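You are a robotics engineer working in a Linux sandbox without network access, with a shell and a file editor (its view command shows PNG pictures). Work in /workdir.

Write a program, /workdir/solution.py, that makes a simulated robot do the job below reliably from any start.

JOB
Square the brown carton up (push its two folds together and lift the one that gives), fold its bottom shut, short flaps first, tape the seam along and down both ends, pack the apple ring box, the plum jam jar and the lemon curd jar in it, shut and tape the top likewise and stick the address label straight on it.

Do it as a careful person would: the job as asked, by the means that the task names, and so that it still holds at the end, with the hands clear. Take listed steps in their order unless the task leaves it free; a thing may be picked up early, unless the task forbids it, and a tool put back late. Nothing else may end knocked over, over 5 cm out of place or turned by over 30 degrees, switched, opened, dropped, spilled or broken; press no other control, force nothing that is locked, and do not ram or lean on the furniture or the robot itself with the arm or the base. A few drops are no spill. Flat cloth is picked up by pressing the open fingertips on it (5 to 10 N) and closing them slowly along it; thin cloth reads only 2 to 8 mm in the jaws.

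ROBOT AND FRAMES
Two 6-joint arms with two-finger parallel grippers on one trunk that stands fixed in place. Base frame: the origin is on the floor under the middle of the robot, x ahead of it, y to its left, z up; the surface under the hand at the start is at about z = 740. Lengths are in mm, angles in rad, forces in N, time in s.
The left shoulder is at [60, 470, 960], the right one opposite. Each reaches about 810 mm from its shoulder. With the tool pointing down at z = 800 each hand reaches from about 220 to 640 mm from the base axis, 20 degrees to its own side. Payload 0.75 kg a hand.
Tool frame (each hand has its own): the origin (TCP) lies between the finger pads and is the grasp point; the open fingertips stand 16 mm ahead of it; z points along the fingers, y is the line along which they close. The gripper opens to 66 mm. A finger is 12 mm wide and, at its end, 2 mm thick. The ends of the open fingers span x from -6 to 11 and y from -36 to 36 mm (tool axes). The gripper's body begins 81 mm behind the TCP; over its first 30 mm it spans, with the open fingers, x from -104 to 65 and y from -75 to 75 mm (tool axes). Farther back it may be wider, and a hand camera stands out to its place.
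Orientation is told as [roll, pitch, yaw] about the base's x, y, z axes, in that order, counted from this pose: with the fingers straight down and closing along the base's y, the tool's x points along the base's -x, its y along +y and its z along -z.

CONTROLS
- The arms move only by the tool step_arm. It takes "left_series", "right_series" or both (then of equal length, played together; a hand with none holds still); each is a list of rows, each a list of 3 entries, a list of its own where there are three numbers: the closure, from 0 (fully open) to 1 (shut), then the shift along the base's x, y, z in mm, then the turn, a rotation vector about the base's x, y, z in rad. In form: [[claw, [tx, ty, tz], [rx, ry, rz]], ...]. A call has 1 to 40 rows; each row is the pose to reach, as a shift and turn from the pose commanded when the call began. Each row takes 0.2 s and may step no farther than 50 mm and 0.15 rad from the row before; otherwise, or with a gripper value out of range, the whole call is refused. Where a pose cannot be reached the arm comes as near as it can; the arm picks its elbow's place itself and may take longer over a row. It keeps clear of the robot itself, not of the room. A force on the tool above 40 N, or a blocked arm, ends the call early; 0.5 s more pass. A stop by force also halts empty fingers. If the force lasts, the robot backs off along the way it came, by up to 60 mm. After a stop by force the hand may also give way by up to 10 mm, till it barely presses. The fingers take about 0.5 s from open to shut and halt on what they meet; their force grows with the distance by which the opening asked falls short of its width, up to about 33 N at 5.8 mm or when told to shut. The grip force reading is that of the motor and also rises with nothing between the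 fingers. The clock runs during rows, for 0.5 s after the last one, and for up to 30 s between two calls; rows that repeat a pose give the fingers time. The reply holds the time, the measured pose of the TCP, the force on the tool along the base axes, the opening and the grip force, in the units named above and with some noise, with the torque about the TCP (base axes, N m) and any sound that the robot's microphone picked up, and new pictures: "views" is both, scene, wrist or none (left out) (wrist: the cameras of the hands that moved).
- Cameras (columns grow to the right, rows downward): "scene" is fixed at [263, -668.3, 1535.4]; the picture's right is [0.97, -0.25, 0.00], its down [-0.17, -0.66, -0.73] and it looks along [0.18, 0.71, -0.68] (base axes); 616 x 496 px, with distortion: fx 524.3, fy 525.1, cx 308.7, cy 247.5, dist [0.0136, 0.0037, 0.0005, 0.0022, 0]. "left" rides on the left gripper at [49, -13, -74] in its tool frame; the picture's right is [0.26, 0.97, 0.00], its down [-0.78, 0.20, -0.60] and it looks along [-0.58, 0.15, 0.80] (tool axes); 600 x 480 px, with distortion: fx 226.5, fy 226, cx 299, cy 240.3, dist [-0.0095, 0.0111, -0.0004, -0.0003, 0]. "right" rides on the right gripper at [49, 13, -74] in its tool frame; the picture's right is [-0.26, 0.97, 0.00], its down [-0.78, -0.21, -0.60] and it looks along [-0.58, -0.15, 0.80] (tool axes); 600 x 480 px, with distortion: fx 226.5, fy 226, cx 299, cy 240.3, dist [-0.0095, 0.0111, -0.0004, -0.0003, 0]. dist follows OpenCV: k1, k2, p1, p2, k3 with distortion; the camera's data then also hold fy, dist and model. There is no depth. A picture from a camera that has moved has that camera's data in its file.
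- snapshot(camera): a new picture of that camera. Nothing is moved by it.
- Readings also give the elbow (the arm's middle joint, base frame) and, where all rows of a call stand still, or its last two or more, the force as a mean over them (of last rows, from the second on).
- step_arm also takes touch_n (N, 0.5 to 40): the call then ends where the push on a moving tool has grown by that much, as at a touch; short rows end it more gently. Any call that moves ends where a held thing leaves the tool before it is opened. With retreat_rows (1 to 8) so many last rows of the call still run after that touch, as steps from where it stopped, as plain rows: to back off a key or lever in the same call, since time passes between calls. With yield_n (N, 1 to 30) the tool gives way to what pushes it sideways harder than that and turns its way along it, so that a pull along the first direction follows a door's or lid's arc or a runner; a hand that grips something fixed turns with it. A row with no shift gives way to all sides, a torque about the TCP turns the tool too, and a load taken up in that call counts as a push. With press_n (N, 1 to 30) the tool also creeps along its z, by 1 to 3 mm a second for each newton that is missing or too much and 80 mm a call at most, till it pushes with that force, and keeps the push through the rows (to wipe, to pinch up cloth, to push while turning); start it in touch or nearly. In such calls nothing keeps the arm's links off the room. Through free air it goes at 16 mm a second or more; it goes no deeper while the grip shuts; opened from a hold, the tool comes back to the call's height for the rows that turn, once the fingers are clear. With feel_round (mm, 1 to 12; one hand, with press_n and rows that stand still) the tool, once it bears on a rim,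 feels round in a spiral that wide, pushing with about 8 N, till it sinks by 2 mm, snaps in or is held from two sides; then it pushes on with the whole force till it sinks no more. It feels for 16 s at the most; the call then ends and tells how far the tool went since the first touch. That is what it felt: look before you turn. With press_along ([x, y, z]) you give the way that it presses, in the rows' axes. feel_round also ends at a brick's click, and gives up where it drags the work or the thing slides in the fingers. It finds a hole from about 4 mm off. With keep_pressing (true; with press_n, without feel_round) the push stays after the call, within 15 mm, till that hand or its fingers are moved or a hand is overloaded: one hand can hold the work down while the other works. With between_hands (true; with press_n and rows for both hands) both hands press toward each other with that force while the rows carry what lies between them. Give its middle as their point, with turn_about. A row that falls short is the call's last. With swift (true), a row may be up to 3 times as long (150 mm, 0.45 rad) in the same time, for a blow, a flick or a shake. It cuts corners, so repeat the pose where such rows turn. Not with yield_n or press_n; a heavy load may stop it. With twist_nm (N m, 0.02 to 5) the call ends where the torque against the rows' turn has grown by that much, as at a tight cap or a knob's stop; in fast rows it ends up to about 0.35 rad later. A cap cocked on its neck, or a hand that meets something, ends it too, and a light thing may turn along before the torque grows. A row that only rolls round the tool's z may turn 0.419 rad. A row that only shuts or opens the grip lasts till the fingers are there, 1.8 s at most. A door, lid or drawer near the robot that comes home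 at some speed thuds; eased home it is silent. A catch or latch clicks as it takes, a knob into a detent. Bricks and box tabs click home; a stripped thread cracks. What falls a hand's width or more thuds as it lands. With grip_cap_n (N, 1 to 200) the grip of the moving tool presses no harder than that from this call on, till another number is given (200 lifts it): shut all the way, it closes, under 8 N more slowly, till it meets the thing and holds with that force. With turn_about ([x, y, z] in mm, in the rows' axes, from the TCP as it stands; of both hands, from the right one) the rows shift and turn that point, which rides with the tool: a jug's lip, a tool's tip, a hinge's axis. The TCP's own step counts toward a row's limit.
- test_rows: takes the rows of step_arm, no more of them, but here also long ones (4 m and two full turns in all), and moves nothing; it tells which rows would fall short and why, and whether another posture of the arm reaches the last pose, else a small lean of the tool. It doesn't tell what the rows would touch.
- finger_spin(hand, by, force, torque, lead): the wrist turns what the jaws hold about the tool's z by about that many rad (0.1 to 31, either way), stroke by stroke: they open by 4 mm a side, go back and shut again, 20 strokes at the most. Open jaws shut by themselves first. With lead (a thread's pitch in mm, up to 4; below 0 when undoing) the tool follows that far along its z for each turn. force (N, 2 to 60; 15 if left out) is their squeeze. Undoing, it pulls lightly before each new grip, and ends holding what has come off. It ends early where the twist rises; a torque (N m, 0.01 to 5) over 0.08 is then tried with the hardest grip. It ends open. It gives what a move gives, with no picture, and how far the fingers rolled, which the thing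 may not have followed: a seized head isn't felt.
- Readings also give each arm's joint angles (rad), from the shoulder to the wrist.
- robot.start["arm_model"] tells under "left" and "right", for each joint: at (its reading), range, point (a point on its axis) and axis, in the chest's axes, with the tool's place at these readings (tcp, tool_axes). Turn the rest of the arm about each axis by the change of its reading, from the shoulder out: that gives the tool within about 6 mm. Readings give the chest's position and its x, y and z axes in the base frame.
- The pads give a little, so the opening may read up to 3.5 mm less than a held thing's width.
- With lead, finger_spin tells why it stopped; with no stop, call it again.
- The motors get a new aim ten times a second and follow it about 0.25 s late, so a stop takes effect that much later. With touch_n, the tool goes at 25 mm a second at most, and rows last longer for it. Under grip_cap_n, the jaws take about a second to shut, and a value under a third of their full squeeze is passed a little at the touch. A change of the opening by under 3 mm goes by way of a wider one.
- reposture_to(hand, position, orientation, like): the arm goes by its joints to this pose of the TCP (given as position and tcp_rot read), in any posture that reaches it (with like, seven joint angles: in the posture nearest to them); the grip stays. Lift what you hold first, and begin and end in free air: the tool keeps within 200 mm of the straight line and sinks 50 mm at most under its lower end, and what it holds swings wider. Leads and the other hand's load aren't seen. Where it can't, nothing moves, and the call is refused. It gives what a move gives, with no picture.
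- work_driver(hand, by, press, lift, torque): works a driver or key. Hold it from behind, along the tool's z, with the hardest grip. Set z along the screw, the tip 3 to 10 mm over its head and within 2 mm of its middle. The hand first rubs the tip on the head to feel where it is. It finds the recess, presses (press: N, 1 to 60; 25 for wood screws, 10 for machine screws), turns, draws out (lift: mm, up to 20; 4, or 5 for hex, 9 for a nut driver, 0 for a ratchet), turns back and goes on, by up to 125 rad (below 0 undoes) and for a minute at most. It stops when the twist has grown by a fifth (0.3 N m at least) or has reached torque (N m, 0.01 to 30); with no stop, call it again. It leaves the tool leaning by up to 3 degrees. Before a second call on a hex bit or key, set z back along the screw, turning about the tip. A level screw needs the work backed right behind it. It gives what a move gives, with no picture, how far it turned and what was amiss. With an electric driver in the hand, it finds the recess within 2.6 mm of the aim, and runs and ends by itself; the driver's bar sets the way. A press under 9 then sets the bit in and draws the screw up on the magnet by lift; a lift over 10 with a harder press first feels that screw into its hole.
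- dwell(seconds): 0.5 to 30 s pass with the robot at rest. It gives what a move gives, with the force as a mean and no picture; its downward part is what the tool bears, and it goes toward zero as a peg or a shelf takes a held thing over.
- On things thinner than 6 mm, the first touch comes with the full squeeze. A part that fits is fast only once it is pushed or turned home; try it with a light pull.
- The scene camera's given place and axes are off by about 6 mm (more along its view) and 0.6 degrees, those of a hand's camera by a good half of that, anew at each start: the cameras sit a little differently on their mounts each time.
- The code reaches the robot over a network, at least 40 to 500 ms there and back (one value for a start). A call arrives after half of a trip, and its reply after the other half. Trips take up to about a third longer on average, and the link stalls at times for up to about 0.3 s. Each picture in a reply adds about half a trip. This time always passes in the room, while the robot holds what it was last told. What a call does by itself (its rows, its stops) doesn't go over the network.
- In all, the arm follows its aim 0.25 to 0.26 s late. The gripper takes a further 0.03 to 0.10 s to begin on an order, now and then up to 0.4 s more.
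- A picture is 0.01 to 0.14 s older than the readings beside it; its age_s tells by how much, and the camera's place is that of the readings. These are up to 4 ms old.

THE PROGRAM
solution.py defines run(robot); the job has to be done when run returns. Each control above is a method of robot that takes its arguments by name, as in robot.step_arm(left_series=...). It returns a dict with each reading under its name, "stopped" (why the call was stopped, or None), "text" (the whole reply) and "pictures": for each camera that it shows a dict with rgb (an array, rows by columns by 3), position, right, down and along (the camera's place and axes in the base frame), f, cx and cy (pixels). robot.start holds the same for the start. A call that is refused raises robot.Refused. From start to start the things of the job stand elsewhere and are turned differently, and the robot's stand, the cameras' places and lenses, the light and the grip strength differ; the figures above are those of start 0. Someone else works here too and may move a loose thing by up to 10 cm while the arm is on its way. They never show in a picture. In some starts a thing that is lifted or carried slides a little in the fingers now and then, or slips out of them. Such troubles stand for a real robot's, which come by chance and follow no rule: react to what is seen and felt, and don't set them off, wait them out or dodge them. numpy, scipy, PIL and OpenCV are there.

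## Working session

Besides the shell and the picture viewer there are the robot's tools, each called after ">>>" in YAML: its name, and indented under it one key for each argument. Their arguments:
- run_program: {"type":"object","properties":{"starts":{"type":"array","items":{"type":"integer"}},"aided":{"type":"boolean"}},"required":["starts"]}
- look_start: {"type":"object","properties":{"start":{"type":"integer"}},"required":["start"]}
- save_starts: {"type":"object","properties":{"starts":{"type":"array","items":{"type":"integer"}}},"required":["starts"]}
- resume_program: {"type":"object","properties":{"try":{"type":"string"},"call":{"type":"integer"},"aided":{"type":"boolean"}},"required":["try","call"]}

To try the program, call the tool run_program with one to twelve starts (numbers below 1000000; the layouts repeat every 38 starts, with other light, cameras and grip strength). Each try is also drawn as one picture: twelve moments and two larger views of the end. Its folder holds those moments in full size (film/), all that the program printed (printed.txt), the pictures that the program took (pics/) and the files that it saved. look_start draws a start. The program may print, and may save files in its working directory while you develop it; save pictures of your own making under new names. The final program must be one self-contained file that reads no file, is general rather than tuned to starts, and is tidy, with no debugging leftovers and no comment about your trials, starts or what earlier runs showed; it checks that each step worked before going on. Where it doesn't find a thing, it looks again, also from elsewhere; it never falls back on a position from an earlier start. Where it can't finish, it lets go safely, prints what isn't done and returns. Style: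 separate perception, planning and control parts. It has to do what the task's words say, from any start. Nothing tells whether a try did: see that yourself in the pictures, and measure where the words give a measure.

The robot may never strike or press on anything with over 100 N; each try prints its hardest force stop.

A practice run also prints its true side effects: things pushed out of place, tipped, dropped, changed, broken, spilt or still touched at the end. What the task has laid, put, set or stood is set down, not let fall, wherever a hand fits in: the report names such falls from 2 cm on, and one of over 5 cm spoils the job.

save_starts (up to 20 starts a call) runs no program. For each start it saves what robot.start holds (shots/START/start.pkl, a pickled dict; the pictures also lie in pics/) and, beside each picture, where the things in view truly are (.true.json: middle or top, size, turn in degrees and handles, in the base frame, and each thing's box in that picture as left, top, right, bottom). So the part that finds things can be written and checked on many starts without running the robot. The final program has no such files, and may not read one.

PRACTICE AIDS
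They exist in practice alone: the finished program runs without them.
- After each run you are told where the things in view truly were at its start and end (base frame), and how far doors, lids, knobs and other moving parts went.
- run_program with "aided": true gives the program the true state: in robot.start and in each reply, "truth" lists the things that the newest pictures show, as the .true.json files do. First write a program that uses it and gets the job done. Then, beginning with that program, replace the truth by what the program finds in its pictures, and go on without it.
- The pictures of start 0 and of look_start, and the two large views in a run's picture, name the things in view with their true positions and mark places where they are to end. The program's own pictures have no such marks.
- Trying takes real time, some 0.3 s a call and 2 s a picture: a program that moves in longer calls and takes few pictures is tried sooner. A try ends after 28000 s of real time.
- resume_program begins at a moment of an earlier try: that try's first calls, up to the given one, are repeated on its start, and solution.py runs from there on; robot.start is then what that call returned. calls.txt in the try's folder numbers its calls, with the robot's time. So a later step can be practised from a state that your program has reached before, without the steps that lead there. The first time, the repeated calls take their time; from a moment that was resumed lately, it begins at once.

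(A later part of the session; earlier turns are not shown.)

>>> run_program:
  starts: [40,46,51,52,61,62,66,69,45,57]
  aided: true

```text
start 40: the program ran to its end; ended at 393 s after 162 calls; force stops 0; side effects: pc carton left bottom is still touched; pc carton right bottom is still touched; pc carton front bottom is still touched; pc carton back bottom is still touched; picture: runs/068_start40/film.png
truly, at the start (base frame, mm): apple ring box middle [487.0, 88.0, 771.0], turned -7.0 degrees; brown carton inside top [426.0, -141.0, 825.0], turned -106.0 degrees; plum jam jar middle [327.0, 144.0, 775.0], turned 47.0 degrees; lemon curd jar middle [599.0, 82.0, 775.0], turned -172.0 degrees; address label middle [511.0, 201.0, 815.0], turned -94.0 degrees; brown carton left bottom flap middle [392.0, -105.0, 750.0], turned to 0.0 degrees (shut 90.0, open 0.0); brown carton front bottom flap middle [381.0, -128.0, 744.0], turned to 0.0 degrees (shut 90.0, open 0.0); brown carton back bottom flap middle [337.0, -282.0, 753.0], turned to 0.0 degrees (shut 90.0, open 0.0); brown carton left wall middle [474.0, -129.0, 750.0], turned to 2.0 degrees (shut 90.0, open 0.0); brown carton right bottom flap middle [334.0, -307.0, 747.0], turned to -0.0 degrees (shut 90.0, open 0.0); brown carton back wall middle [423.0, -306.0, 753.0], turned to 178.0 degrees (shut 90.0, open 0.0); brown carton right wall middle [416.0, -331.0, 747.0], turned to 2.0 degrees (shut 90.0, open 0.0); brown carton left top flap middle [555.0, -152.0, 750.0], turned to 0.0 degrees (shut 90.0, open 0.0); brown carton front top flap middle [552.0, -177.0, 744.0], turned to 0.0 degrees (shut 90.0, open 0.0); brown carton back top flap middle [508.0, -331.0, 753.0],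 turned to 0.0 degrees (shut 90.0, open 0.0); label feeder middle [537.0, 199.0, 777.0], turned -94.0 degrees
truly, at the end (base frame, mm): brown carton middle [385.0, -92.0, 871.0], turned 164.0 degrees; apple ring box middle [487.0, 88.0, 771.0], turned -7.0 degrees; brown carton inside top [362.0, -171.0, 912.0], turned 164.0 degrees; lemon curd jar middle [599.0, 82.0, 775.0], turned -172.0 degrees; address label middle [511.0, 201.0, 815.0], turned -94.0 degrees; brown carton front bottom flap middle [384.0, -97.0, 959.0], turned to 6.0 degrees (shut 90.0, open 0.0); brown carton left bottom flap middle [424.0, -187.0, 904.0], turned to 105.4 degrees (shut 90.0, open 0.0); brown carton right bottom flap middle [293.0, -152.0, 903.0], turned to 105.8 degrees (shut 90.0, open 0.0); brown carton back wall middle [333.0, -247.0, 870.0], turned to 92.5 degrees (shut 90.0, open 0.0); brown carton back bottom flap middle [333.0, -246.0, 959.0], turned to 2.3 degrees (shut 90.0, open 0.0); brown carton right wall middle [256.0, -140.0, 870.0], turned to 87.5 degrees (shut 90.0, open 0.0); brown carton left wall middle [461.0, -199.0, 870.0], turned to 87.5 degrees (shut 90.0, open 0.0); brown carton front top flap middle [386.0, -87.0, 782.0], turned to -6.4 degrees (shut 90.0, open 0.0); brown carton back top flap middle [335.0, -240.0, 782.0], turned to 10.5 degrees (shut 90.0, open 0.0); brown carton right top flap middle [257.0, -139.0, 785.0], turned to 0.2 degrees (shut 90.0, open 0.0); brown carton left top flap middle [462.0, -199.0, 785.0], turned to 0.1 degrees (shut 90.0, open 0.0)
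truly, parts that move: brown carton left bottom flap turns from 90 (shut) to 0 (open) degrees: 0 at the start, 0 to 106.8 on the way, 105.4 at the end; brown carton front bottom flap turns from 90 (shut) to 0 (open) degrees: 0 at the start, -0.8 to 11.7 on the way, 6 at the end; brown carton back bottom flap turns from 90 (shut) to 0 (open) degrees: 0 at the start, -3.1 to 2.3 on the way, 2.3 at the end; brown carton left wall turns from 90 (shut) to 0 (open) degrees: 2 at the start, 2 to 135 on the way, 87.5 at the end; brown carton right bottom flap turns from 90 (shut) to 0 (open) degrees: -0 at the start, -0 to 121.1 on the way, 105.8 at the end; brown carton back wall turns from 90 (shut) to 0 (open) degrees: 178 at the start, 45 to 178 on the way, 92.5 at the end; brown carton right wall turns from 90 (shut) to 0 (open) degrees: 2 at the start, 2 to 135 on the way, 87.5 at the end; brown carton left top flap turns from 90 (shut) to 0 (open) degrees: 0 at the start, 0 to 0.1 on the way, 0.1 at the end
FAIL 4 #159 the left flap does not fold fold_shut:2036/fold_left_flap:2102/require:1595

start 46: the program ran to its end; ended at 551 s after 234 calls; force stops 0; side effects: pc carton back bottom is still touched; pc carton front bottom is still touched; pc gun is still touched; picture: runs/068_start46/film.png
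truly, at the start (base frame, mm): brown carton middle [507.0, -126.0, 744.0], turned -107.0 degrees; apple ring box middle [399.0, 90.0, 771.0], turned 47.0 degrees; brown carton inside top [467.0, -114.0, 825.0], turned -107.0 degrees; plum jam jar middle [368.0, 217.0, 775.0], turned -157.0 degrees; lemon curd jar middle [288.0, 28.0, 776.0], turned -69.0 degrees; address label middle [559.0, 118.0, 815.0], turned -82.0 degrees; brown carton back bottom flap middle [376.0, -253.0, 753.0], turned to 0.0 degrees (shut 90.0, open 0.0); brown carton front bottom flap middle [422.0, -100.0, 744.0], turned to 0.0 degrees (shut 90.0, open 0.0); brown carton left bottom flap middle [433.0, -77.0, 750.0], turned to 0.0 degrees (shut 90.0, open 0.0); brown carton back wall middle [461.0, -279.0, 753.0], turned to 178.0 degrees (shut 90.0, open 0.0); brown carton left wall middle [514.0, -102.0, 750.0], turned to 2.0 degrees (shut 90.0, open 0.0); brown carton back top flap middle [546.0, -304.0, 753.0], turned to 0.0 degrees (shut 90.0, open 0.0); brown carton front top flap middle [592.0, -151.0, 744.0], turned to 0.0 degrees (shut 90.0, open 0.0); brown carton left top flap middle [596.0, -126.0, 750.0], turned to 0.0 degrees (shut 90.0, open 0.0); blue tape gun middle [453.0, -519.0, 769.0], turned 17.0 degrees; label feeder middle [585.0, 122.0, 777.0], turned -82.0 degrees
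truly, at the end (base frame, mm): brown carton middle [407.0, -66.0, 871.0], turned 158.0 degrees; apple ring box middle [399.0, 90.0, 771.0], turned 47.0 degrees; brown carton inside top [377.0, -142.0, 913.0], turned 158.0 degrees; plum jam jar middle [368.0, 217.0, 775.0], turned -157.0 degrees; lemon curd jar middle [284.0, 106.0, 775.0], turned -11.0 degrees; address label middle [559.0, 118.0, 815.0], turned -82.0 degrees; brown carton right bottom flap middle [312.0, -118.0, 915.0], turned to 90.0 degrees (shut 90.0, open 0.0); brown carton front bottom flap middle [392.0, -104.0, 919.0], turned to 90.3 degrees (shut 90.0, open 0.0); brown carton back bottom flap middle [357.0, -178.0, 919.0], turned to 90.3 degrees (shut 90.0, open 0.0); blue tape gun middle [472.0, -143.0, 1072.0], turned 57.0 degrees; brown carton right wall middle [275.0, -101.0, 871.0], turned to 87.8 degrees (shut 90.0, open 0.0); brown carton left bottom flap middle [437.0, -164.0, 915.0], turned to 90.0 degrees (shut 90.0, open 0.0); brown carton back wall middle [342.0, -216.0, 871.0], turned to 92.2 degrees (shut 90.0, open 0.0); brown carton right top flap middle [275.0, -101.0, 786.0], turned to 0.1 degrees (shut 90.0, open 0.0); brown carton front top flap middle [408.0, -64.0, 782.0], turned to -2.7 degrees (shut 90.0, open 0.0); label feeder middle [585.0, 122.0, 777.0], turned -82.0 degrees
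truly, parts that move: brown carton back bottom flap turns from 90 (shut) to 0 (open) degrees: 0 at the start, -3.9 to 90.3 on the way, 90.3 at the end; brown carton front bottom flap turns from 90 (shut) to 0 (open) degrees: 0 at the start, -0.5 to 90.3 on the way, 90.3 at the end; brown carton left bottom flap turns from 90 (shut) to 0 (open) degrees: 0 at the start, 0 to 104.6 on the way, 90 at the end; brown carton back wall turns from 90 (shut) to 0 (open) degrees: 178 at the start, 45 to 178 on the way, 92.2 at the end; brown carton left wall turns from 90 (shut) to 0 (open) degrees: 2 at the start, 2 to 135 on the way, 87.8 at the end; brown carton back top flap turns from 90 (shut) to 0 (open) degrees: 0 at the start, -0.6 to 9.2 on the way, 2.9 at the end; brown carton front top flap turns from 90 (shut) to 0 (open) degrees: 0 at the start, -6.2 to 2.3 on the way, -2.7 at the end; brown carton left top flap turns from 90 (shut) to 0 (open) degrees: 0 at the start, 0 to 0 on the way, 0 at the end
FAIL 5 #231 the tape does not stick tape:2151/run_tape:2260/require:1595

start 51: the program ran to its end; ended at 365 s after 163 calls; force stops 0; side effects: none; picture: runs/068_start51/film.png
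truly, at the start (base frame, mm): apple ring box middle [409.0, 88.0, 771.0], turned -177.0 degrees; brown carton inside top [426.0, -122.0, 825.0], turned -119.0 degrees; plum jam jar middle [569.0, 77.0, 775.0], turned 99.0 degrees; lemon curd jar middle [375.0, 177.0, 775.0], turned 158.0 degrees; address label middle [523.0, 194.0, 815.0], turned -92.0 degrees; label feeder middle [549.0, 193.0, 777.0], turned -92.0 degrees; brown carton back bottom flap middle [309.0, -240.0, 753.0], turned to 0.0 degrees (shut 90.0, open 0.0); brown carton left bottom flap middle [401.0, -80.0, 750.0], turned to 0.0 degrees (shut 90.0, open 0.0); brown carton front bottom flap middle [385.0, -100.0, 744.0], turned to 0.0 degrees (shut 90.0, open 0.0); brown carton right bottom flap middle [300.0, -264.0, 747.0], turned to -0.0 degrees (shut 90.0, open 0.0); brown carton back wall middle [386.0, -283.0, 753.0], turned to 178.0 degrees (shut 90.0, open 0.0); brown carton left wall middle [475.0, -120.0, 750.0], turned to 2.0 degrees (shut 90.0, open 0.0); brown carton right wall middle [374.0, -305.0, 747.0], turned to 2.0 degrees (shut 90.0, open 0.0); brown carton back top flap middle [464.0, -325.0, 753.0], turned to 0.0 degrees (shut 90.0, open 0.0); brown carton left top flap middle [550.0, -161.0, 750.0], turned to 0.0 degrees (shut 90.0, open 0.0); brown carton front top flap middle [541.0, -185.0, 744.0], turned to 0.0 degrees (shut 90.0, open 0.0)
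truly, at the end (base frame, mm): brown carton middle [363.0, -132.0, 744.0], turned -89.0 degrees; apple ring box middle [409.0, 88.0, 771.0], turned -177.0 degrees; brown carton inside top [321.0, -133.0, 825.0], turned -89.0 degrees; plum jam jar middle [569.0, 77.0, 775.0], turned 99.0 degrees; lemon curd jar middle [375.0, 177.0, 775.0], turned 158.0 degrees; address label middle [523.0, 194.0, 815.0], turned -92.0 degrees; brown carton left wall middle [362.0, -107.0, 750.0], turned to 2.0 degrees (shut 90.0, open 0.0); brown carton right wall middle [368.0, -317.0, 747.0], turned to 2.0 degrees (shut 90.0, open 0.0); brown carton back wall middle [367.0, -292.0, 753.0], turned to 178.0 degrees (shut 90.0, open 0.0); brown carton left bottom flap middle [278.0, -109.0, 750.0], turned to 0.0 degrees (shut 90.0, open 0.0); brown carton left top flap middle [447.0, -104.0, 750.0], turned to 0.0 degrees (shut 90.0, open 0.0); brown carton right bottom flap middle [283.0, -319.0, 747.0], turned to 0.1 degrees (shut 90.0, open 0.0); brown carton right top flap middle [453.0, -315.0, 747.0], turned to 0.1 degrees (shut 90.0, open 0.0); blue tape gun middle [451.0, -548.0, 769.0], turned 18.0 degrees; brown carton back bottom flap middle [278.0, -294.0, 753.0], turned to 0.0 degrees (shut 90.0, open 0.0); brown carton back top flap middle [456.0, -289.0, 753.0], turned to 0.0 degrees (shut 90.0, open 0.0)
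truly, parts that move: brown carton back bottom flap turns from 90 (shut) to 0 (open) degrees: 0 at the start, 0 to 0 on the way, 0 at the end; brown carton left bottom flap turns from 90 (shut) to 0 (open) degrees: 0 at the start, 0 to 0 on the way, 0 at the end; brown carton front bottom flap turns from 90 (shut) to 0 (open) degrees: 0 at the start, 0 to 0.1 on the way, 0.1 at the end; brown carton right bottom flap turns from 90 (shut) to 0 (open) degrees: -0 at the start, -0 to 0.1 on the way, 0.1 at the end; brown carton back wall turns from 90 (shut) to 0 (open) degrees: 178 at the start, 178 to 178 on the way, 178 at the end; brown carton left wall turns from 90 (shut) to 0 (open) degrees: 2 at the start, 2 to 2 on the way, 2 at the end; brown carton right wall turns from 90 (shut) to 0 (open) degrees: 2 at the start, 2 to 2 on the way, 2 at the end; brown carton back top flap turns from 90 (shut) to 0 (open) degrees: 0 at the start, 0 to 0 on the way, 0 at the end
FAIL 2 #160 the fold does not give square_up:1898

start 52: the program ran to its end; ended at 689 s after 351 calls; force stops 0; side effects: pc carton is still touched; pc carton right is still touched; pc gun is still touched; picture: runs/068_start52/film.png
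truly, at the start (base frame, mm): brown carton middle [310.0, -99.0, 744.0], turned -86.0 degrees; apple ring box middle [557.0, 120.0, 771.0], turned -4.0 degrees; brown carton inside top [268.0, -102.0, 825.0], turned -86.0 degrees; plum jam jar middle [385.0, 111.0, 775.0], turned -140.0 degrees; lemon curd jar middle [293.0, 236.0, 775.0], turned 172.0 degrees; address label middle [431.0, 233.0, 815.0], turned -74.0 degrees; brown carton left wall middle [308.0, -74.0, 750.0], turned to 2.0 degrees (shut 90.0, open 0.0); brown carton left bottom flap middle [223.0, -80.0, 750.0], turned to 0.0 degrees (shut 90.0, open 0.0); brown carton front bottom flap middle [221.0, -105.0, 744.0], turned to 0.0 degrees (shut 90.0, open 0.0); brown carton left top flap middle [393.0, -68.0, 750.0], turned to 0.0 degrees (shut 90.0, open 0.0); brown carton front top flap middle [398.0, -93.0, 744.0], turned to 0.0 degrees (shut 90.0, open 0.0); brown carton back wall middle [321.0, -259.0, 753.0], turned to 178.0 degrees (shut 90.0, open 0.0); brown carton back bottom flap middle [233.0, -265.0, 753.0], turned to 0.0 degrees (shut 90.0, open 0.0); label feeder middle [456.0, 240.0, 777.0], turned -74.0 degrees; brown carton back top flap middle [410.0, -252.0, 753.0], turned to 0.0 degrees (shut 90.0, open 0.0); brown carton right wall middle [323.0, -284.0, 747.0], turned to 2.0 degrees (shut 90.0, open 0.0)
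truly, at the end (base frame, mm): brown carton middle [299.0, -19.0, 884.0], turned 169.0 degrees; apple ring box middle [557.0, 120.0, 771.0], turned -4.0 degrees; brown carton inside top [277.0, -98.0, 926.0], turned 169.0 degrees; lemon curd jar middle [293.0, 236.0, 775.0], turned 172.0 degrees; address label middle [431.0, 233.0, 815.0], turned -74.0 degrees; blue tape gun middle [375.0, -69.0, 1072.0], turned -2.0 degrees; brown carton left wall middle [390.0, -121.0, 901.0], turned to 92.3 degrees (shut 90.0, open 0.0); brown carton front bottom flap middle [284.0, -57.0, 932.0], turned to 90.1 degrees (shut 90.0, open 0.0); brown carton left bottom flap middle [344.0, -113.0, 939.0], turned to 89.8 degrees (shut 90.0, open 0.0); brown carton front top flap middle [312.0, -22.0, 796.0], turned to -0.2 degrees (shut 90.0, open 0.0); brown carton left top flap middle [402.0, -123.0, 817.0], turned to 0.0 degrees (shut 90.0, open 0.0); brown carton back bottom flap middle [274.0, -139.0, 934.0], turned to 89.0 degrees (shut 90.0, open 0.0); brown carton right bottom flap middle [216.0, -84.0, 919.0], turned to 89.8 degrees (shut 90.0, open 0.0); brown carton back wall middle [273.0, -181.0, 886.0], turned to 87.7 degrees (shut 90.0, open 0.0); brown carton right wall middle [182.0, -79.0, 869.0], turned to 92.3 degrees (shut 90.0, open 0.0); brown carton back top flap middle [286.0, -183.0, 798.0], turned to 1.3 degrees (shut 90.0, open 0.0)
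truly, parts that move: brown carton left wall turns from 90 (shut) to 0 (open) degrees: 2 at the start, 2 to 135 on the way, 92.3 at the end; brown carton left bottom flap turns from 90 (shut) to 0 (open) degrees: 0 at the start, 0 to 109.8 on the way, 89.8 at the end; brown carton front bottom flap turns from 90 (shut) to 0 (open) degrees: 0 at the start, 0 to 90.3 on the way, 90.1 at the end; brown carton left top flap turns from 90 (shut) to 0 (open) degrees: 0 at the start, 0 to 0 on the way, 0 at the end; brown carton front top flap turns from 90 (shut) to 0 (open) degrees: 0 at the start, -3 to 1 on the way, -0.2 at the end; brown carton back wall turns from 90 (shut) to 0 (open) degrees: 178 at the start, 45 to 178 on the way, 87.7 at the end; brown carton back bottom flap turns from 90 (shut) to 0 (open) degrees: 0 at the start, -3.8 to 90.3 on the way, 89 at the end; brown carton back top flap turns from 90 (shut) to 0 (open) degrees: 0 at the start, -0.2 to 6.7 on the way, 1.3 at the end
FAIL 5 #348 stopped in row 4 (right hand): the arm was blocked; the commanded pose is now the measured one tape:2151/run_tape:2262/roll_along:2229/roll_to:2220/go:1385/go:2459/go:1472/play:1502/send:1520

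start 61: the program ran to its end; ended at 142 s after 55 calls; force stops 0; side effects: none; picture: runs/068_start61/film.png
truly, at the start (base frame, mm): brown carton middle [522.0, -217.0, 744.0], turned -90.0 degrees; apple ring box middle [599.0, -63.0, 772.0], turned 172.0 degrees; brown carton inside top [480.0, -217.0, 825.0], turned -90.0 degrees; plum jam jar middle [540.0, 155.0, 775.0], turned -87.0 degrees; lemon curd jar middle [399.0, 158.0, 775.0], turned -88.0 degrees; address label middle [632.0, 88.0, 815.0], turned -90.0 degrees; brown carton left bottom flap middle [437.0, -192.0, 750.0], turned to 0.0 degrees (shut 90.0, open 0.0); brown carton front bottom flap middle [433.0, -217.0, 744.0], turned to 0.0 degrees (shut 90.0, open 0.0); brown carton back bottom flap middle [433.0, -377.0, 753.0], turned to 0.0 degrees (shut 90.0, open 0.0); brown carton right bottom flap middle [437.0, -402.0, 747.0], turned to -0.0 degrees (shut 90.0, open 0.0); brown carton left wall middle [522.0, -192.0, 750.0], turned to 2.0 degrees (shut 90.0, open 0.0); brown carton back wall middle [522.0, -377.0, 753.0], turned to 178.0 degrees (shut 90.0, open 0.0); brown carton right wall middle [522.0, -402.0, 747.0], turned to 2.0 degrees (shut 90.0, open 0.0); label feeder middle [658.0, 88.0, 777.0], turned -90.0 degrees; brown carton left top flap middle [607.0, -192.0, 750.0], turned to 0.0 degrees (shut 90.0, open 0.0); brown carton front top flap middle [611.0, -217.0, 744.0], turned to 0.0 degrees (shut 90.0, open 0.0)
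truly, at the end (base frame, mm): brown carton middle [522.0, -217.0, 744.0], turned -90.0 degrees; apple ring box middle [599.0, -63.0, 772.0], turned 172.0 degrees; brown carton inside top [480.0, -217.0, 825.0], turned -90.0 degrees; plum jam jar middle [454.0, 105.0, 775.0], turned -92.0 degrees; lemon curd jar middle [399.0, 158.0, 775.0], turned -88.0 degrees; address label middle [632.0, 88.0, 815.0], turned -90.0 degrees; label feeder middle [658.0, 88.0, 777.0], turned -90.0 degrees; brown carton back bottom flap middle [433.0, -377.0, 753.0], turned to 0.0 degrees (shut 90.0, open 0.0); brown carton right bottom flap middle [437.0, -402.0, 747.0], turned to -0.0 degrees (shut 90.0, open 0.0); brown carton back wall middle [522.0, -377.0, 753.0], turned to 178.0 degrees (shut 90.0, open 0.0); brown carton right wall middle [522.0, -402.0, 747.0], turned to 2.0 degrees (shut 90.0, open 0.0); brown carton front bottom flap middle [433.0, -217.0, 744.0], turned to 0.0 degrees (shut 90.0, open 0.0); brown carton right top flap middle [607.0, -402.0, 747.0], turned to -0.0 degrees (shut 90.0, open 0.0); brown carton back top flap middle [611.0, -377.0, 753.0], turned to 0.0 degrees (shut 90.0, open 0.0); brown carton left bottom flap middle [437.0, -192.0, 750.0], turned to 0.0 degrees (shut 90.0, open 0.0); blue tape gun middle [551.0, -608.0, 769.0], turned 10.0 degrees
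truly, parts that move: brown carton left bottom flap turns from 90 (shut) to 0 (open) degrees: 0 at the start, 0 to 0 on the way, 0 at the end; brown carton front bottom flap turns from 90 (shut) to 0 (open) degrees: 0 at the start, 0 to 0 on the way, 0 at the end; brown carton back bottom flap turns from 90 (shut) to 0 (open) degrees: 0 at the start, 0 to 0 on the way, 0 at the end; brown carton right bottom flap turns from 90 (shut) to 0 (open) degrees: -0 at the start, -0 to -0 on the way, -0 at the end; brown carton left wall turns from 90 (shut) to 0 (open) degrees: 2 at the start, 2 to 2 on the way, 2 at the end; brown carton back wall turns from 90 (shut) to 0 (open) degrees: 178 at the start, 178 to 178 on the way, 178 at the end; brown carton right wall turns from 90 (shut) to 0 (open) degrees: 2 at the start, 2 to 2 on the way, 2 at the end; brown carton left top flap turns from 90 (shut) to 0 (open) degrees: 0 at the start, 0 to 0 on the way, 0 at the end
FAIL 1 #52 the apple ring box cannot be moved out of the way make_room:1838/require:1595

start 62: the program ran to its end; ended at 1657 s after 731 calls; force stops 0; side effects: pc carton front top is still touched; pc gun is still touched; picture: runs/068_start62/film.png
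truly, at the start (base frame, mm): brown carton middle [364.0, -50.0, 744.0], turned -89.0 degrees; apple ring box middle [395.0, 256.0, 771.0], turned -85.0 degrees; brown carton inside top [321.0, -51.0, 825.0], turned -89.0 degrees; plum jam jar middle [504.0, 176.0, 775.0], turned -47.0 degrees; lemon curd jar middle [286.0, 241.0, 775.0], turned -112.0 degrees; address label middle [513.0, 293.0, 815.0], turned -83.0 degrees; brown carton left wall middle [363.0, -25.0, 750.0], turned to 2.0 degrees (shut 90.0, open 0.0); brown carton left bottom flap middle [278.0, -27.0, 750.0], turned to 0.0 degrees (shut 90.0, open 0.0); label feeder middle [538.0, 296.0, 777.0], turned -83.0 degrees; brown carton front bottom flap middle [275.0, -52.0, 744.0], turned to 0.0 degrees (shut 90.0, open 0.0); brown carton left top flap middle [448.0, -23.0, 750.0], turned to 0.0 degrees (shut 90.0, open 0.0); brown carton front top flap middle [452.0, -48.0, 744.0], turned to 0.0 degrees (shut 90.0, open 0.0); brown carton back wall middle [367.0, -210.0, 753.0], turned to 178.0 degrees (shut 90.0, open 0.0); brown carton back bottom flap middle [278.0, -212.0, 753.0], turned to 0.0 degrees (shut 90.0, open 0.0); brown carton back top flap middle [456.0, -208.0, 753.0], turned to 0.0 degrees (shut 90.0, open 0.0); leaflet middle [738.0, -28.0, 873.0], turned -98.0 degrees
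truly, at the end (base frame, mm): brown carton middle [469.0, 6.0, 792.0], turned -30.0 degrees; address label middle [513.0, 293.0, 815.0], turned -83.0 degrees; brown carton front top flap middle [448.0, -29.0, 840.0], turned to 90.3 degrees (shut 90.0, open 0.0); blue tape gun middle [239.0, 37.0, 1013.0], turned -41.0 degrees; brown carton left top flap middle [374.0, -32.0, 836.0], turned to 90.0 degrees (shut 90.0, open 0.0); brown carton back top flap middle [413.0, -104.0, 840.0], turned to 89.5 degrees (shut 90.0, open 0.0); brown carton left wall middle [338.0, -13.0, 792.0], turned to 87.6 degrees (shut 90.0, open 0.0); brown carton right wall middle [523.0, -120.0, 792.0], turned to 87.6 degrees (shut 90.0, open 0.0); leaflet middle [738.0, -28.0, 873.0], turned -98.0 degrees; label feeder middle [538.0, 296.0, 777.0], turned -83.0 degrees
truly, parts that move: brown carton left wall turns from 90 (shut) to 0 (open) degrees: 2 at the start, 2 to 135 on the way, 87.6 at the end; brown carton left bottom flap turns from 90 (shut) to 0 (open) degrees: 0 at the start, 0 to 112 on the way, 89.7 at the end; brown carton front bottom flap turns from 90 (shut) to 0 (open) degrees: 0 at the start, 0 to 90.3 on the way, 90 at the end; brown carton left top flap turns from 90 (shut) to 0 (open) degrees: 0 at the start, 0 to 106.5 on the way, 90 at the end; brown carton front top flap turns from 90 (shut) to 0 (open) degrees: 0 at the start, -5 to 90.3 on the way, 90.3 at the end; brown carton back wall turns from 90 (shut) to 0 (open) degrees: 178 at the start, 45 to 178 on the way, 92.4 at the end; brown carton back bottom flap turns from 90 (shut) to 0 (open) degrees: 0 at the start, -1.3 to 90.3 on the way, 90 at the end; brown carton back top flap turns from 90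 (shut) to 0 (open) degrees: 0 at the start, -0.3 to 90.3 on the way, 89.5 at the end
FAIL 10 #728 the tape does not run unbroken from end to end tape:2154

start 66: the program ran to its end; ended at 1394 s after 744 calls; force stops 0; side effects: none; picture: runs/068_start66/film.png
truly, at the start (base frame, mm): brown carton middle [453.0, -186.0, 744.0], turned -66.0 degrees; apple ring box middle [318.0, 18.0, 773.0], turned 104.0 degrees; brown carton inside top [414.0, -203.0, 825.0], turned -66.0 degrees; plum jam jar middle [543.0, 17.0, 777.0], turned -117.0 degrees; lemon curd jar middle [352.0, 218.0, 775.0], turned -58.0 degrees; address label middle [481.0, 143.0, 815.0], turned -65.0 degrees; brown carton left bottom flap middle [365.0, -197.0, 750.0], turned to 0.0 degrees (shut 90.0, open 0.0); brown carton front bottom flap middle [372.0, -222.0, 744.0], turned to 0.0 degrees (shut 90.0, open 0.0); brown carton left wall middle [442.0, -163.0, 750.0], turned to 2.0 degrees (shut 90.0, open 0.0); brown carton back bottom flap middle [437.0, -368.0, 753.0], turned to 0.0 degrees (shut 90.0, open 0.0); brown carton back wall middle [518.0, -332.0, 753.0], turned to 178.0 degrees (shut 90.0, open 0.0); brown carton right bottom flap middle [451.0, -389.0, 747.0], turned to -0.0 degrees (shut 90.0, open 0.0); label feeder middle [505.0, 154.0, 777.0], turned -65.0 degrees; brown carton left top flap middle [520.0, -128.0, 750.0], turned to 0.0 degrees (shut 90.0, open 0.0); brown carton right wall middle [528.0, -355.0, 747.0], turned to 2.0 degrees (shut 90.0, open 0.0); brown carton front top flap middle [534.0, -149.0, 744.0], turned to 0.0 degrees (shut 90.0, open 0.0)
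truly, at the end (base frame, mm): brown carton middle [461.0, 2.0, 792.0], turned -30.0 degrees; address label middle [445.0, -32.0, 842.0], turned -119.0 degrees; label feeder middle [505.0, 154.0, 777.0], turned -65.0 degrees; blue tape gun middle [494.0, -539.0, 769.0], turned 24.0 degrees; brown carton left top flap middle [366.0, -36.0, 836.0], turned to 89.9 degrees (shut 90.0, open 0.0); brown carton front top flap middle [440.0, -33.0, 840.0], turned to 90.2 degrees (shut 90.0, open 0.0); brown carton left wall middle [330.0, -17.0, 792.0], turned to 87.6 degrees (shut 90.0, open 0.0); brown carton back wall middle [385.0, -143.0, 792.0], turned to 92.4 degrees (shut 90.0, open 0.0); brown carton back top flap middle [405.0, -108.0, 840.0], turned to 89.8 degrees (shut 90.0, open 0.0); brown carton right top flap middle [479.0, -104.0, 836.0], turned to 89.9 degrees (shut 90.0, open 0.0); brown carton right wall middle [516.0, -123.0, 792.0], turned to 87.6 degrees (shut 90.0, open 0.0); brown carton back bottom flap middle [405.0, -108.0, 744.0], turned to 90.0 degrees (shut 90.0, open 0.0)
truly, parts that move: brown carton left bottom flap turns from 90 (shut) to 0 (open) degrees: 0 at the start, 0 to 103.8 on the way, 89.7 at the end; brown carton front bottom flap turns from 90 (shut) to 0 (open) degrees: 0 at the start, 0 to 90.3 on the way, 90 at the end; brown carton left wall turns from 90 (shut) to 0 (open) degrees: 2 at the start, 2 to 135 on the way, 87.6 at the end; brown carton back bottom flap turns from 90 (shut) to 0 (open) degrees: 0 at the start, -6 to 90.3 on the way, 90 at the end; brown carton back wall turns from 90 (shut) to 0 (open) degrees: 178 at the start, 45 to 178 on the way, 92.4 at the end; brown carton right bottom flap turns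 from 90 (shut) to 0 (open) degrees: -0 at the start, -0 to 104.3 on the way, 89.7 at the end; brown carton left top flap turns from 90 (shut) to 0 (open) degrees: 0 at the start, 0 to 106.2 on the way, 89.9 at the end; brown carton right wall turns from 90 (shut) to 0 (open) degrees: 2 at the start, 2 to 135 on the way, 87.6 at the end
done

start 69: the program ran to its end; ended at 1270 s after 660 calls; force stops 0; side effects: none; picture: runs/068_start69/film.png
truly, at the start (base frame, mm): apple ring box middle [627.0, 71.0, 771.0], turned -180.0 degrees; brown carton inside top [413.0, -154.0, 825.0], turned -83.0 degrees; plum jam jar middle [300.0, 65.0, 775.0], turned 47.0 degrees; lemon curd jar middle [358.0, 167.0, 775.0], turned 134.0 degrees; address label middle [577.0, 180.0, 815.0], turned -90.0 degrees; brown carton left bottom flap middle [368.0, -134.0, 750.0], turned to 0.0 degrees (shut 90.0, open 0.0); brown carton front bottom flap middle [367.0, -160.0, 744.0], turned to 0.0 degrees (shut 90.0, open 0.0); brown carton left wall middle [452.0, -124.0, 750.0], turned to 2.0 degrees (shut 90.0, open 0.0); brown carton back bottom flap middle [386.0, -318.0, 753.0], turned to 0.0 degrees (shut 90.0, open 0.0); brown carton right bottom flap middle [393.0, -343.0, 747.0], turned to -0.0 degrees (shut 90.0, open 0.0); brown carton left top flap middle [537.0, -114.0, 750.0], turned to 0.0 degrees (shut 90.0, open 0.0); brown carton back wall middle [474.0, -308.0, 753.0], turned to 178.0 degrees (shut 90.0, open 0.0); brown carton front top flap middle [543.0, -138.0, 744.0], turned to 0.0 degrees (shut 90.0, open 0.0)
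truly, at the end (base frame, mm): brown carton middle [458.0, 6.0, 792.0], turned -29.0 degrees; address label middle [441.0, -29.0, 842.0], turned -119.0 degrees; blue tape gun middle [547.0, -542.0, 769.0], turned 22.0 degrees; brown carton left top flap middle [363.0, -33.0, 836.0], turned to 89.9 degrees (shut 90.0, open 0.0); brown carton front top flap middle [438.0, -30.0, 840.0], turned to 90.2 degrees (shut 90.0, open 0.0); label feeder middle [603.0, 181.0, 777.0], turned -90.0 degrees; brown carton left wall middle [327.0, -15.0, 792.0], turned to 87.7 degrees (shut 90.0, open 0.0); brown carton back wall middle [383.0, -140.0, 792.0], turned to 92.3 degrees (shut 90.0, open 0.0); brown carton back top flap middle [403.0, -105.0, 840.0], turned to 89.7 degrees (shut 90.0, open 0.0); brown carton right top flap middle [477.0, -101.0, 836.0], turned to 89.9 degrees (shut 90.0, open 0.0); brown carton right wall middle [513.0, -120.0, 792.0], turned to 87.7 degrees (shut 90.0, open 0.0)
truly, parts that move: brown carton left bottom flap turns from 90 (shut) to 0 (open) degrees: 0 at the start, 0 to 105.6 on the way, 89.7 at the end; brown carton front bottom flap turns from 90 (shut) to 0 (open) degrees: 0 at the start, -3 to 90.3 on the way, 90 at the end; brown carton left wall turns from 90 (shut) to 0 (open) degrees: 2 at the start, 2 to 135 on the way, 87.7 at the end; brown carton back bottom flap turns from 90 (shut) to 0 (open) degrees: 0 at the start, -1.8 to 90.3 on the way, 90 at the end; brown carton right bottom flap turns from 90 (shut) to 0 (open) degrees: -0 at the start, -0 to 114.6 on the way, 89.7 at the end; brown carton left top flap turns from 90 (shut) to 0 (open) degrees: 0 at the start, 0 to 106.4 on the way, 89.9 at the end; brown carton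 back wall turns from 90 (shut) to 0 (open) degrees: 178 at the start, 45 to 178 on the way, 92.3 at the end; brown carton front top flap turns from 90 (shut) to 0 (open) degrees: 0 at the start, -4.7 to 90.3 on the way, 90.2 at the end
done

start 45: the program ran to its end; ended at 1426 s after 703 calls; force stops 0; side effects: none; picture: runs/068_start45/film.png
truly, at the start (base frame, mm): brown carton middle [403.0, -236.0, 744.0], turned -76.0 degrees; apple ring box middle [372.0, -45.0, 771.0], turned -176.0 degrees; brown carton inside top [362.0, -246.0, 825.0], turned -76.0 degrees; plum jam jar middle [436.0, 156.0, 775.0], turned -167.0 degrees; lemon curd jar middle [328.0, 61.0, 775.0], turned 164.0 degrees; address label middle [554.0, 100.0, 815.0], turned -87.0 degrees; brown carton left wall middle [397.0, -211.0, 750.0], turned to 2.0 degrees (shut 90.0, open 0.0); brown carton left bottom flap middle [314.0, -232.0, 750.0], turned to 0.0 degrees (shut 90.0, open 0.0); brown carton front bottom flap middle [317.0, -257.0, 744.0], turned to 0.0 degrees (shut 90.0, open 0.0); brown carton left top flap middle [479.0, -191.0, 750.0], turned to 0.0 degrees (shut 90.0, open 0.0); brown carton front top flap middle [489.0, -215.0, 744.0], turned to 0.0 degrees (shut 90.0, open 0.0); brown carton back wall middle [441.0, -391.0, 753.0], turned to 178.0 degrees (shut 90.0, open 0.0); brown carton back bottom flap middle [355.0, -412.0, 753.0], turned to 0.0 degrees (shut 90.0, open 0.0); brown carton back top flap middle [527.0, -370.0, 753.0], turned to 0.0 degrees (shut 90.0, open 0.0); brown carton right wall middle [447.0, -416.0, 747.0], turned to 2.0 degrees (shut 90.0, open 0.0); brown carton right bottom flap middle [364.0, -436.0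, 747.0], turned to -0.0 degrees (shut 90.0, open 0.0)
truly, at the end (base frame, mm): brown carton middle [461.0, 8.0, 791.0], turned -29.0 degrees; address label middle [554.0, 100.0, 815.0], turned -87.0 degrees; brown carton left top flap middle [367.0, -30.0, 835.0], turned to 90.0 degrees (shut 90.0, open 0.0); brown carton front top flap middle [441.0, -27.0, 839.0], turned to 90.3 degrees (shut 90.0, open 0.0); brown carton left wall middle [331.0, -13.0, 791.0], turned to 87.6 degrees (shut 90.0, open 0.0); brown carton back wall middle [387.0, -138.0, 793.0], turned to 92.4 degrees (shut 90.0, open 0.0); blue tape gun middle [542.0, -616.0, 769.0], turned 14.0 degrees; label feeder middle [580.0, 102.0, 777.0], turned -87.0 degrees; brown carton back top flap middle [407.0, -101.0, 840.0], turned to 90.0 degrees (shut 90.0, open 0.0); brown carton right top flap middle [481.0, -98.0, 836.0], turned to 90.0 degrees (shut 90.0, open 0.0); brown carton right wall middle [517.0, -117.0, 792.0], turned to 87.6 degrees (shut 90.0, open 0.0); brown carton front bottom flap middle [441.0, -28.0, 743.0], turned to 90.1 degrees (shut 90.0, open 0.0); brown carton back bottom flap middle [407.0, -103.0, 744.0], turned to 90.0 degrees (shut 90.0, open 0.0)
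truly, parts that move: brown carton left wall turns from 90 (shut) to 0 (open) degrees: 2 at the start, 2 to 135 on the way, 87.6 at the end; brown carton left bottom flap turns from 90 (shut) to 0 (open) degrees: 0 at the start, 0 to 104.6 on the way, 89.7 at the end; brown carton front bottom flap turns from 90 (shut) to 0 (open) degrees: 0 at the start, 0 to 90.3 on the way, 90.1 at the end; brown carton left top flap turns from 90 (shut) to 0 (open) degrees: 0 at the start, 0 to 107 on the way, 90 at the end; brown carton front top flap turns from 90 (shut) to 0 (open) degrees: 0 at the start, -8.2 to 90.3 on the way, 90.3 at the end; brown carton back wall turns from 90 (shut) to 0 (open) degrees: 178 at the start, 45 to 178 on the way, 92.4 at the end; brown carton back bottom flap turns from 90 (shut) to 0 (open) degrees: 0 at the start, 0 to 90.3 on the way, 90 at the end; brown carton back top flap turns from 90 (shut) to 0 (open) degrees: 0 at the start, -0.4 to 90.3 on the way, 90 at the end
FAIL 11 #700 the left hand cannot get to [428. 171. 901.] stick_label:2293/go:1385/go:2459/go:1470

start 57: the program ran to its end; ended at 1368 s after 655 calls; force stops 0; side effects: none; picture: runs/068_start57/film.png
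truly, at the start (base frame, mm): apple ring box middle [353.0, 61.0, 771.0], turned 5.0 degrees; brown carton inside top [386.0, -156.0, 825.0], turned -95.0 degrees; plum jam jar middle [307.0, 254.0, 775.0], turned 14.0 degrees; lemon curd jar middle [432.0, 147.0, 775.0], turned -69.0 degrees; address label middle [583.0, 158.0, 815.0], turned -53.0 degrees; brown carton left bottom flap middle [346.0, -127.0, 750.0], turned to 0.0 degrees (shut 90.0, open 0.0); brown carton front bottom flap middle [340.0, -152.0, 744.0], turned to 0.0 degrees (shut 90.0, open 0.0); brown carton left wall middle [431.0, -134.0, 750.0], turned to 2.0 degrees (shut 90.0, open 0.0); brown carton back bottom flap middle [326.0, -311.0, 753.0], turned to 0.0 degrees (shut 90.0, open 0.0); brown carton back wall middle [414.0, -319.0, 753.0], turned to 178.0 degrees (shut 90.0, open 0.0); brown carton left top flap middle [515.0, -142.0, 750.0], turned to 0.0 degrees (shut 90.0, open 0.0); brown carton right bottom flap middle [328.0, -336.0, 747.0], turned to -0.0 degrees (shut 90.0, open 0.0); brown carton front top flap middle [517.0, -167.0, 744.0], turned to 0.0 degrees (shut 90.0, open 0.0); brown carton right wall middle [412.0, -344.0, 747.0], turned to 2.0 degrees (shut 90.0, open 0.0); brown carton back top flap middle [503.0, -326.0, 753.0], turned to 0.0 degrees (shut 90.0, open 0.0); brown carton right top flap middle [497.0, -351.0, 747.0], turned to -0.0 degrees (shut 90.0, open 0.0)
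truly, at the end (base frame, mm): brown carton middle [464.0, 9.0, 792.0], turned -28.0 degrees; address label middle [442.0, -25.0, 842.0], turned -119.0 degrees; blue tape gun middle [534.0, -520.0, 769.0], turned 18.0 degrees; brown carton left top flap middle [370.0, -32.0, 836.0], turned to 89.9 degrees (shut 90.0, open 0.0); label feeder middle [604.0, 174.0, 777.0], turned -53.0 degrees; brown carton front top flap middle [444.0, -27.0, 840.0], turned to 90.2 degrees (shut 90.0, open 0.0); brown carton back wall middle [391.0, -138.0, 792.0], turned to 92.4 degrees (shut 90.0, open 0.0); brown carton left wall middle [333.0, -14.0, 792.0], turned to 87.6 degrees (shut 90.0, open 0.0); brown carton back top flap middle [411.0, -102.0, 840.0], turned to 89.6 degrees (shut 90.0, open 0.0); brown carton right top flap middle [485.0, -98.0, 836.0], turned to 89.9 degrees (shut 90.0, open 0.0); brown carton right wall middle [521.0, -116.0, 792.0], turned to 87.6 degrees (shut 90.0, open 0.0); brown carton back bottom flap middle [411.0, -102.0, 744.0], turned to 90.0 degrees (shut 90.0, open 0.0)
truly, parts that move: brown carton left bottom flap turns from 90 (shut) to 0 (open) degrees: 0 at the start, 0 to 105.5 on the way, 89.7 at the end; brown carton front bottom flap turns from 90 (shut) to 0 (open) degrees: 0 at the start, 0 to 90.3 on the way, 90 at the end; brown carton left wall turns from 90 (shut) to 0 (open) degrees: 2 at the start, 2 to 135 on the way, 87.6 at the end; brown carton back bottom flap turns from 90 (shut) to 0 (open) degrees: 0 at the start, -1.5 to 90.3 on the way, 90 at the end; brown carton back wall turns from 90 (shut) to 0 (open) degrees: 178 at the start, 45 to 178 on the way, 92.4 at the end; brown carton left top flap turns from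 90 (shut) to 0 (open) degrees: 0 at the start, 0 to 106.3 on the way, 89.9 at the end; brown carton right bottom flap turns from 90 (shut) to 0 (open) degrees: -0 at the start, -0 to 105.4 on the way, 89.7 at the end; brown carton front top flap turns from 90 (shut) to 0 (open) degrees: 0 at the start, -4.8 to 90.3 on the way, 90.2 at the end
done
```

```bash
cd /workdir && for d in runs/068_*; do n=${d##*start}; mkdir -p data/068/$n; cp $d/views.pkl $d/log.txt data/068/$n/ 2>/dev/null; done; du -sh data/068; ls runs/068_start66/ runs/068_start66/film; ls runs/068_start66/pics | tail -5; grep -h "== done" runs/068_*/log.txt; grep -H "txt" runs/068_*/log.txt | sed 's/runs.068_start//; s/.log.txt: *txt//' | grep -v "heard: \(rip, \)*snap" | cut -c1-150 | head -40
```

```text
164M	data/068
runs/068_start66/:
calls.txt
film
film.png
log.txt
pics
printed.txt
solution.py
state.pkl
views.pkl

runs/068_start66/film:
00_0s.png
01_193s.png
02_380s.png
03_631s.png
04_750s.png
05_894s.png
06_962s.png
07_1046s.png
08_1114s.png
09_1268s.png
10_1304s.png
11_1394s.png
731_right.png
738_scene.json
738_scene.png
739_right.json
739_right.png
== done #655 t=1368 real=2228
== done #744 t=1394 real=2288
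== done #660 t=1270 real=2047
52 #312 heard: rip, rip
52 #348 stops so far: 1 | stopped in row 4 (right hand): the arm was blocked; the commanded pose is now the measured one
```

View /workdir/runs/068_start66/film.png

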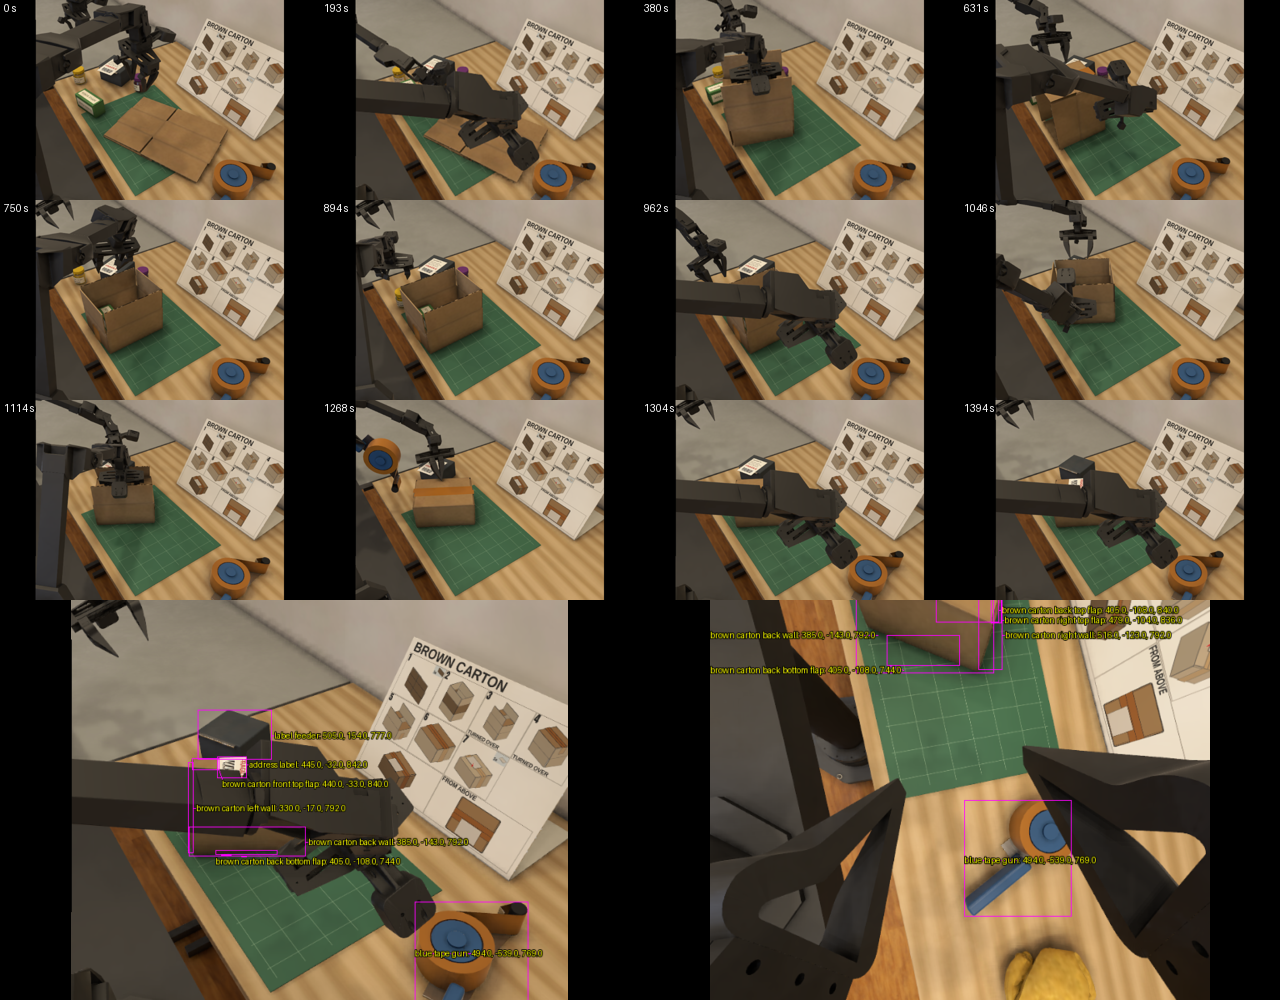

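```bash
cd /workdir && W=130 tmp/L 068_start51 '== 1' | grep -E "lift_fold|find|square_up|slide|> make" | grep -v "> make_room" | head -44; echo; grep -c "> lift_fold" runs/068_*/log.txt | sed 's/runs.068_start//; s/.log.txt//' | tr '\n' ' '
```

```text
 > slide_flat_carton #39 t=98 [400 -202 -98] -45
 find #45 flat carton [418 -224 -119] err [ -6.4 -11.5   0.1] true [424 -212 -119 744 0]
 #46 slide_flat:1859 l[487 -102 766] m[-1 1 -4] F[-4 6 2] g0 r[363 -321 760] m[2 1 2] F[2 0 2] g0
 #47 slide_flat:1860 l[488 -103 760] m[-3 2 -6] F[-6 9 11] g0 r[361 -322 754] m[4 2 0] F[-4 -0 15] g0
 #48 slide_flat:1863 l[469 -87 758] m[-3 -1 -4] F[5 -5 5] g0 r[376 -322 756] m[-6 3 -2] F[-2 -4 10] g0
 #49 slide_flat:1863 l[447 -76 758] m[-1 -0 -4] F[5 -6 4] g0 r[379 -318 756] m[-3 2 -2] F[-1 -4 8] g0
 #50 slide_flat:1863 l[431 -68 758] m[-2 -0 -4] F[3 -4 4] g0 r[382 -314 756] m[-0 1 -2] F[-2 -4 9] g0
 #51 slide_flat:1863 l[420 -63 758] m[-1 -0 -4] F[5 -5 4] g0 r[385 -311 756] m[0 0 -2] F[-1 -3 9] g0
 #52 slide_flat:1864 l[420 -63 759] m[5 2 -0] F[-1 0 -2] g0 r[384 -311 756] m[7 -5 -0] F[-4 -0 2] g0
 #53 slide_flat:1866 l[420 -62 814] m[5 1 4] F[2 -5 -3] g0 r[385 -313 816] m[7 -4 -1] F[0 0 -3] g0
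 find #58 flat carton [405 -189 -98] err [ 0.1 -0.5 -0. ] true [405 -188 -98 744 0]
 < slide_flat_carton  [405 -188 748 82 0] lw=2
 > slide_flat_carton #58 t=174 [400 -202 -98] 
 find #63 flat carton [404 -189 -98] err [-0.8 -0.9 -0. ] true [405 -188 -98 744 0]
 #64 slide_flat:1859 l[364 255 997] m[2 1 0] F[1 -1 -1] g66 r[403 -191 761] m[1 2 1] F[-1 -1 1] g66
 #65 slide_flat:1860 l[364 255 997] m[2 1 0] F[2 0 -1] g66 r[403 -190 756] m[1 1 -2] F[-3 -3 14] g66
 #66 slide_flat:1863 l[364 255 997] m[2 1 0] F[1 -1 -1] g66 r[402 -193 756] m[0 -0 -2] F[3 4 4] g66
 #67 slide_flat:1863 l[364 255 997] m[2 1 0] F[1 -1 -0] g66 r[402 -196 756] m[-0 -1 -2] F[4 5 5] g66
 #68 slide_flat:1863 l[364 255 997] m[2 1 0] F[1 -1 -1] g66 r[401 -200 756] m[-1 -0 -2] F[4 5 4] g66
 #69 slide_flat:1863 l[364 255 997] m[2 1 0] F[1 0 -1] g66 r[400 -203 756] m[0 1 -2] F[4 4 4] g66
 #70 slide_flat:1864 l[364 255 997] m[2 1 0] F[1 -0 -0] g66 r[400 -204 757] m[0 2 -1] F[5 3 -4] g66
 #71 slide_flat:1866 l[364 255 997] m[2 1 0] F[1 0 0] g66 r[401 -205 816] m[-0 2 1] F[1 0 -4] g66
 find #75 flat carton [403 -201 -98] err [-0.3 -1.  -0.1] true [403 -200 -98 744 0]
 < slide_flat_carton  [402 -200 748 82 0] lw=2
> square_up #75 t=208
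 find #80 flat carton [401 -202 -98] err [-2.3 -1.7 -0. ] true [403 -200 -98 744 0]
 > lift_fold #80 t=221 [401 -202 -98] 6.8 16
 #81 lift_fold:1919 l[429 -0 762] m[-0 -0 -1] F[-0 1 2] g39 r[372 -399 761] m[0 1 1] F[-3 0 2] g39
 #82 lift_fold:1920 l[431 -9 744] m[-3 2 -7] F[-6 9 6] g40 r[375 -393 748] m[-1 0 1] F[-3 -1 2] g39
 #85 lift_fold:1922 l[433 -11 744] m[-5 0 -7] F[-4 13 8] g39 r[375 -387 751] m[-0 -0 -2] F[-0 -9 -2] g39
 #86 lift_fold:1927 l[398 -39 744] m[30 28 -7] F[-3 4 2] g39 r[367 -364 778] m[8 -22 -3] F[3 -1 -4] g39
 #87 lift_fold:1927 l[390 -47 744] m[37 36 -8] F[1 -0 1] g39 r[362 -354 803] m[13 -29 -2] F[0 0 -3] g39
 < lift_fold  [390 -244 748 -89 0] lw=2
 #89 square_up:1893 l[391 -46 752] m[36 36 -11] F[-4 7 1] g39 r[369 -365 756] m[5 -22 -5] F[-4 -0 11] g39
 #90 square_up:1894 l[429 0 746] m[-0 0 4] F[7 -6 -3] g39 r[374 -393 756] m[-1 -5 -4] F[1 3 2] g39
 #91 square_up:1896 l[429 2 808] m[1 1 3] F[-0 -1 -3] g39 r[371 -401 813] m[1 -0 -1] F[0 -0 -3] g39
 find #96 flat carton [395 -268 -90] err [-1.  -0.6  0.2] true [396 -267 -90 744 0]
 > slide_flat_carton #96 t=244 [360 -214 -90] 
 find #101 flat carton [394 -268 -90] err [-2.1 -1.   0.1] true [396 -267 -90 744 0]
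 #102 slide_flat:1859 l[364 256 995] m[1 -1 2] F[3 -0 0] g66 r[392 -269 762] m[2 1 -0] F[1 0 3] g66
 #103 slide_flat:1860 l[364 256 995] m[1 -1 2] F[2 -0 -0] g66 r[392 -270 756] m[2 2 -2] F[-4 -2 18] g65
 #104 slide_flat:1863 l[364 256 995] m[1 -1 2] F[2 -0 0] g66 r[384 -252 756] m[0 0 -2] F[4 -1 5] g66
 #105 slide_flat:1863 l[364 257 995] m[1 -1 2] F[3 0 -1] g66 r[374 -236 756] m[-0 1 -2] F[3 -1 5] g66
 #106 slide_flat:1863 l[364 257 995] m[2 -1 1] F[2 0 0] g66 r[363 -221 756] m[2 -1 -2] F[-1 -2 4] g66

40:1 45:1 46:1 51:2 52:1 57:1 61:0 62:1 66:1 69:1 
```

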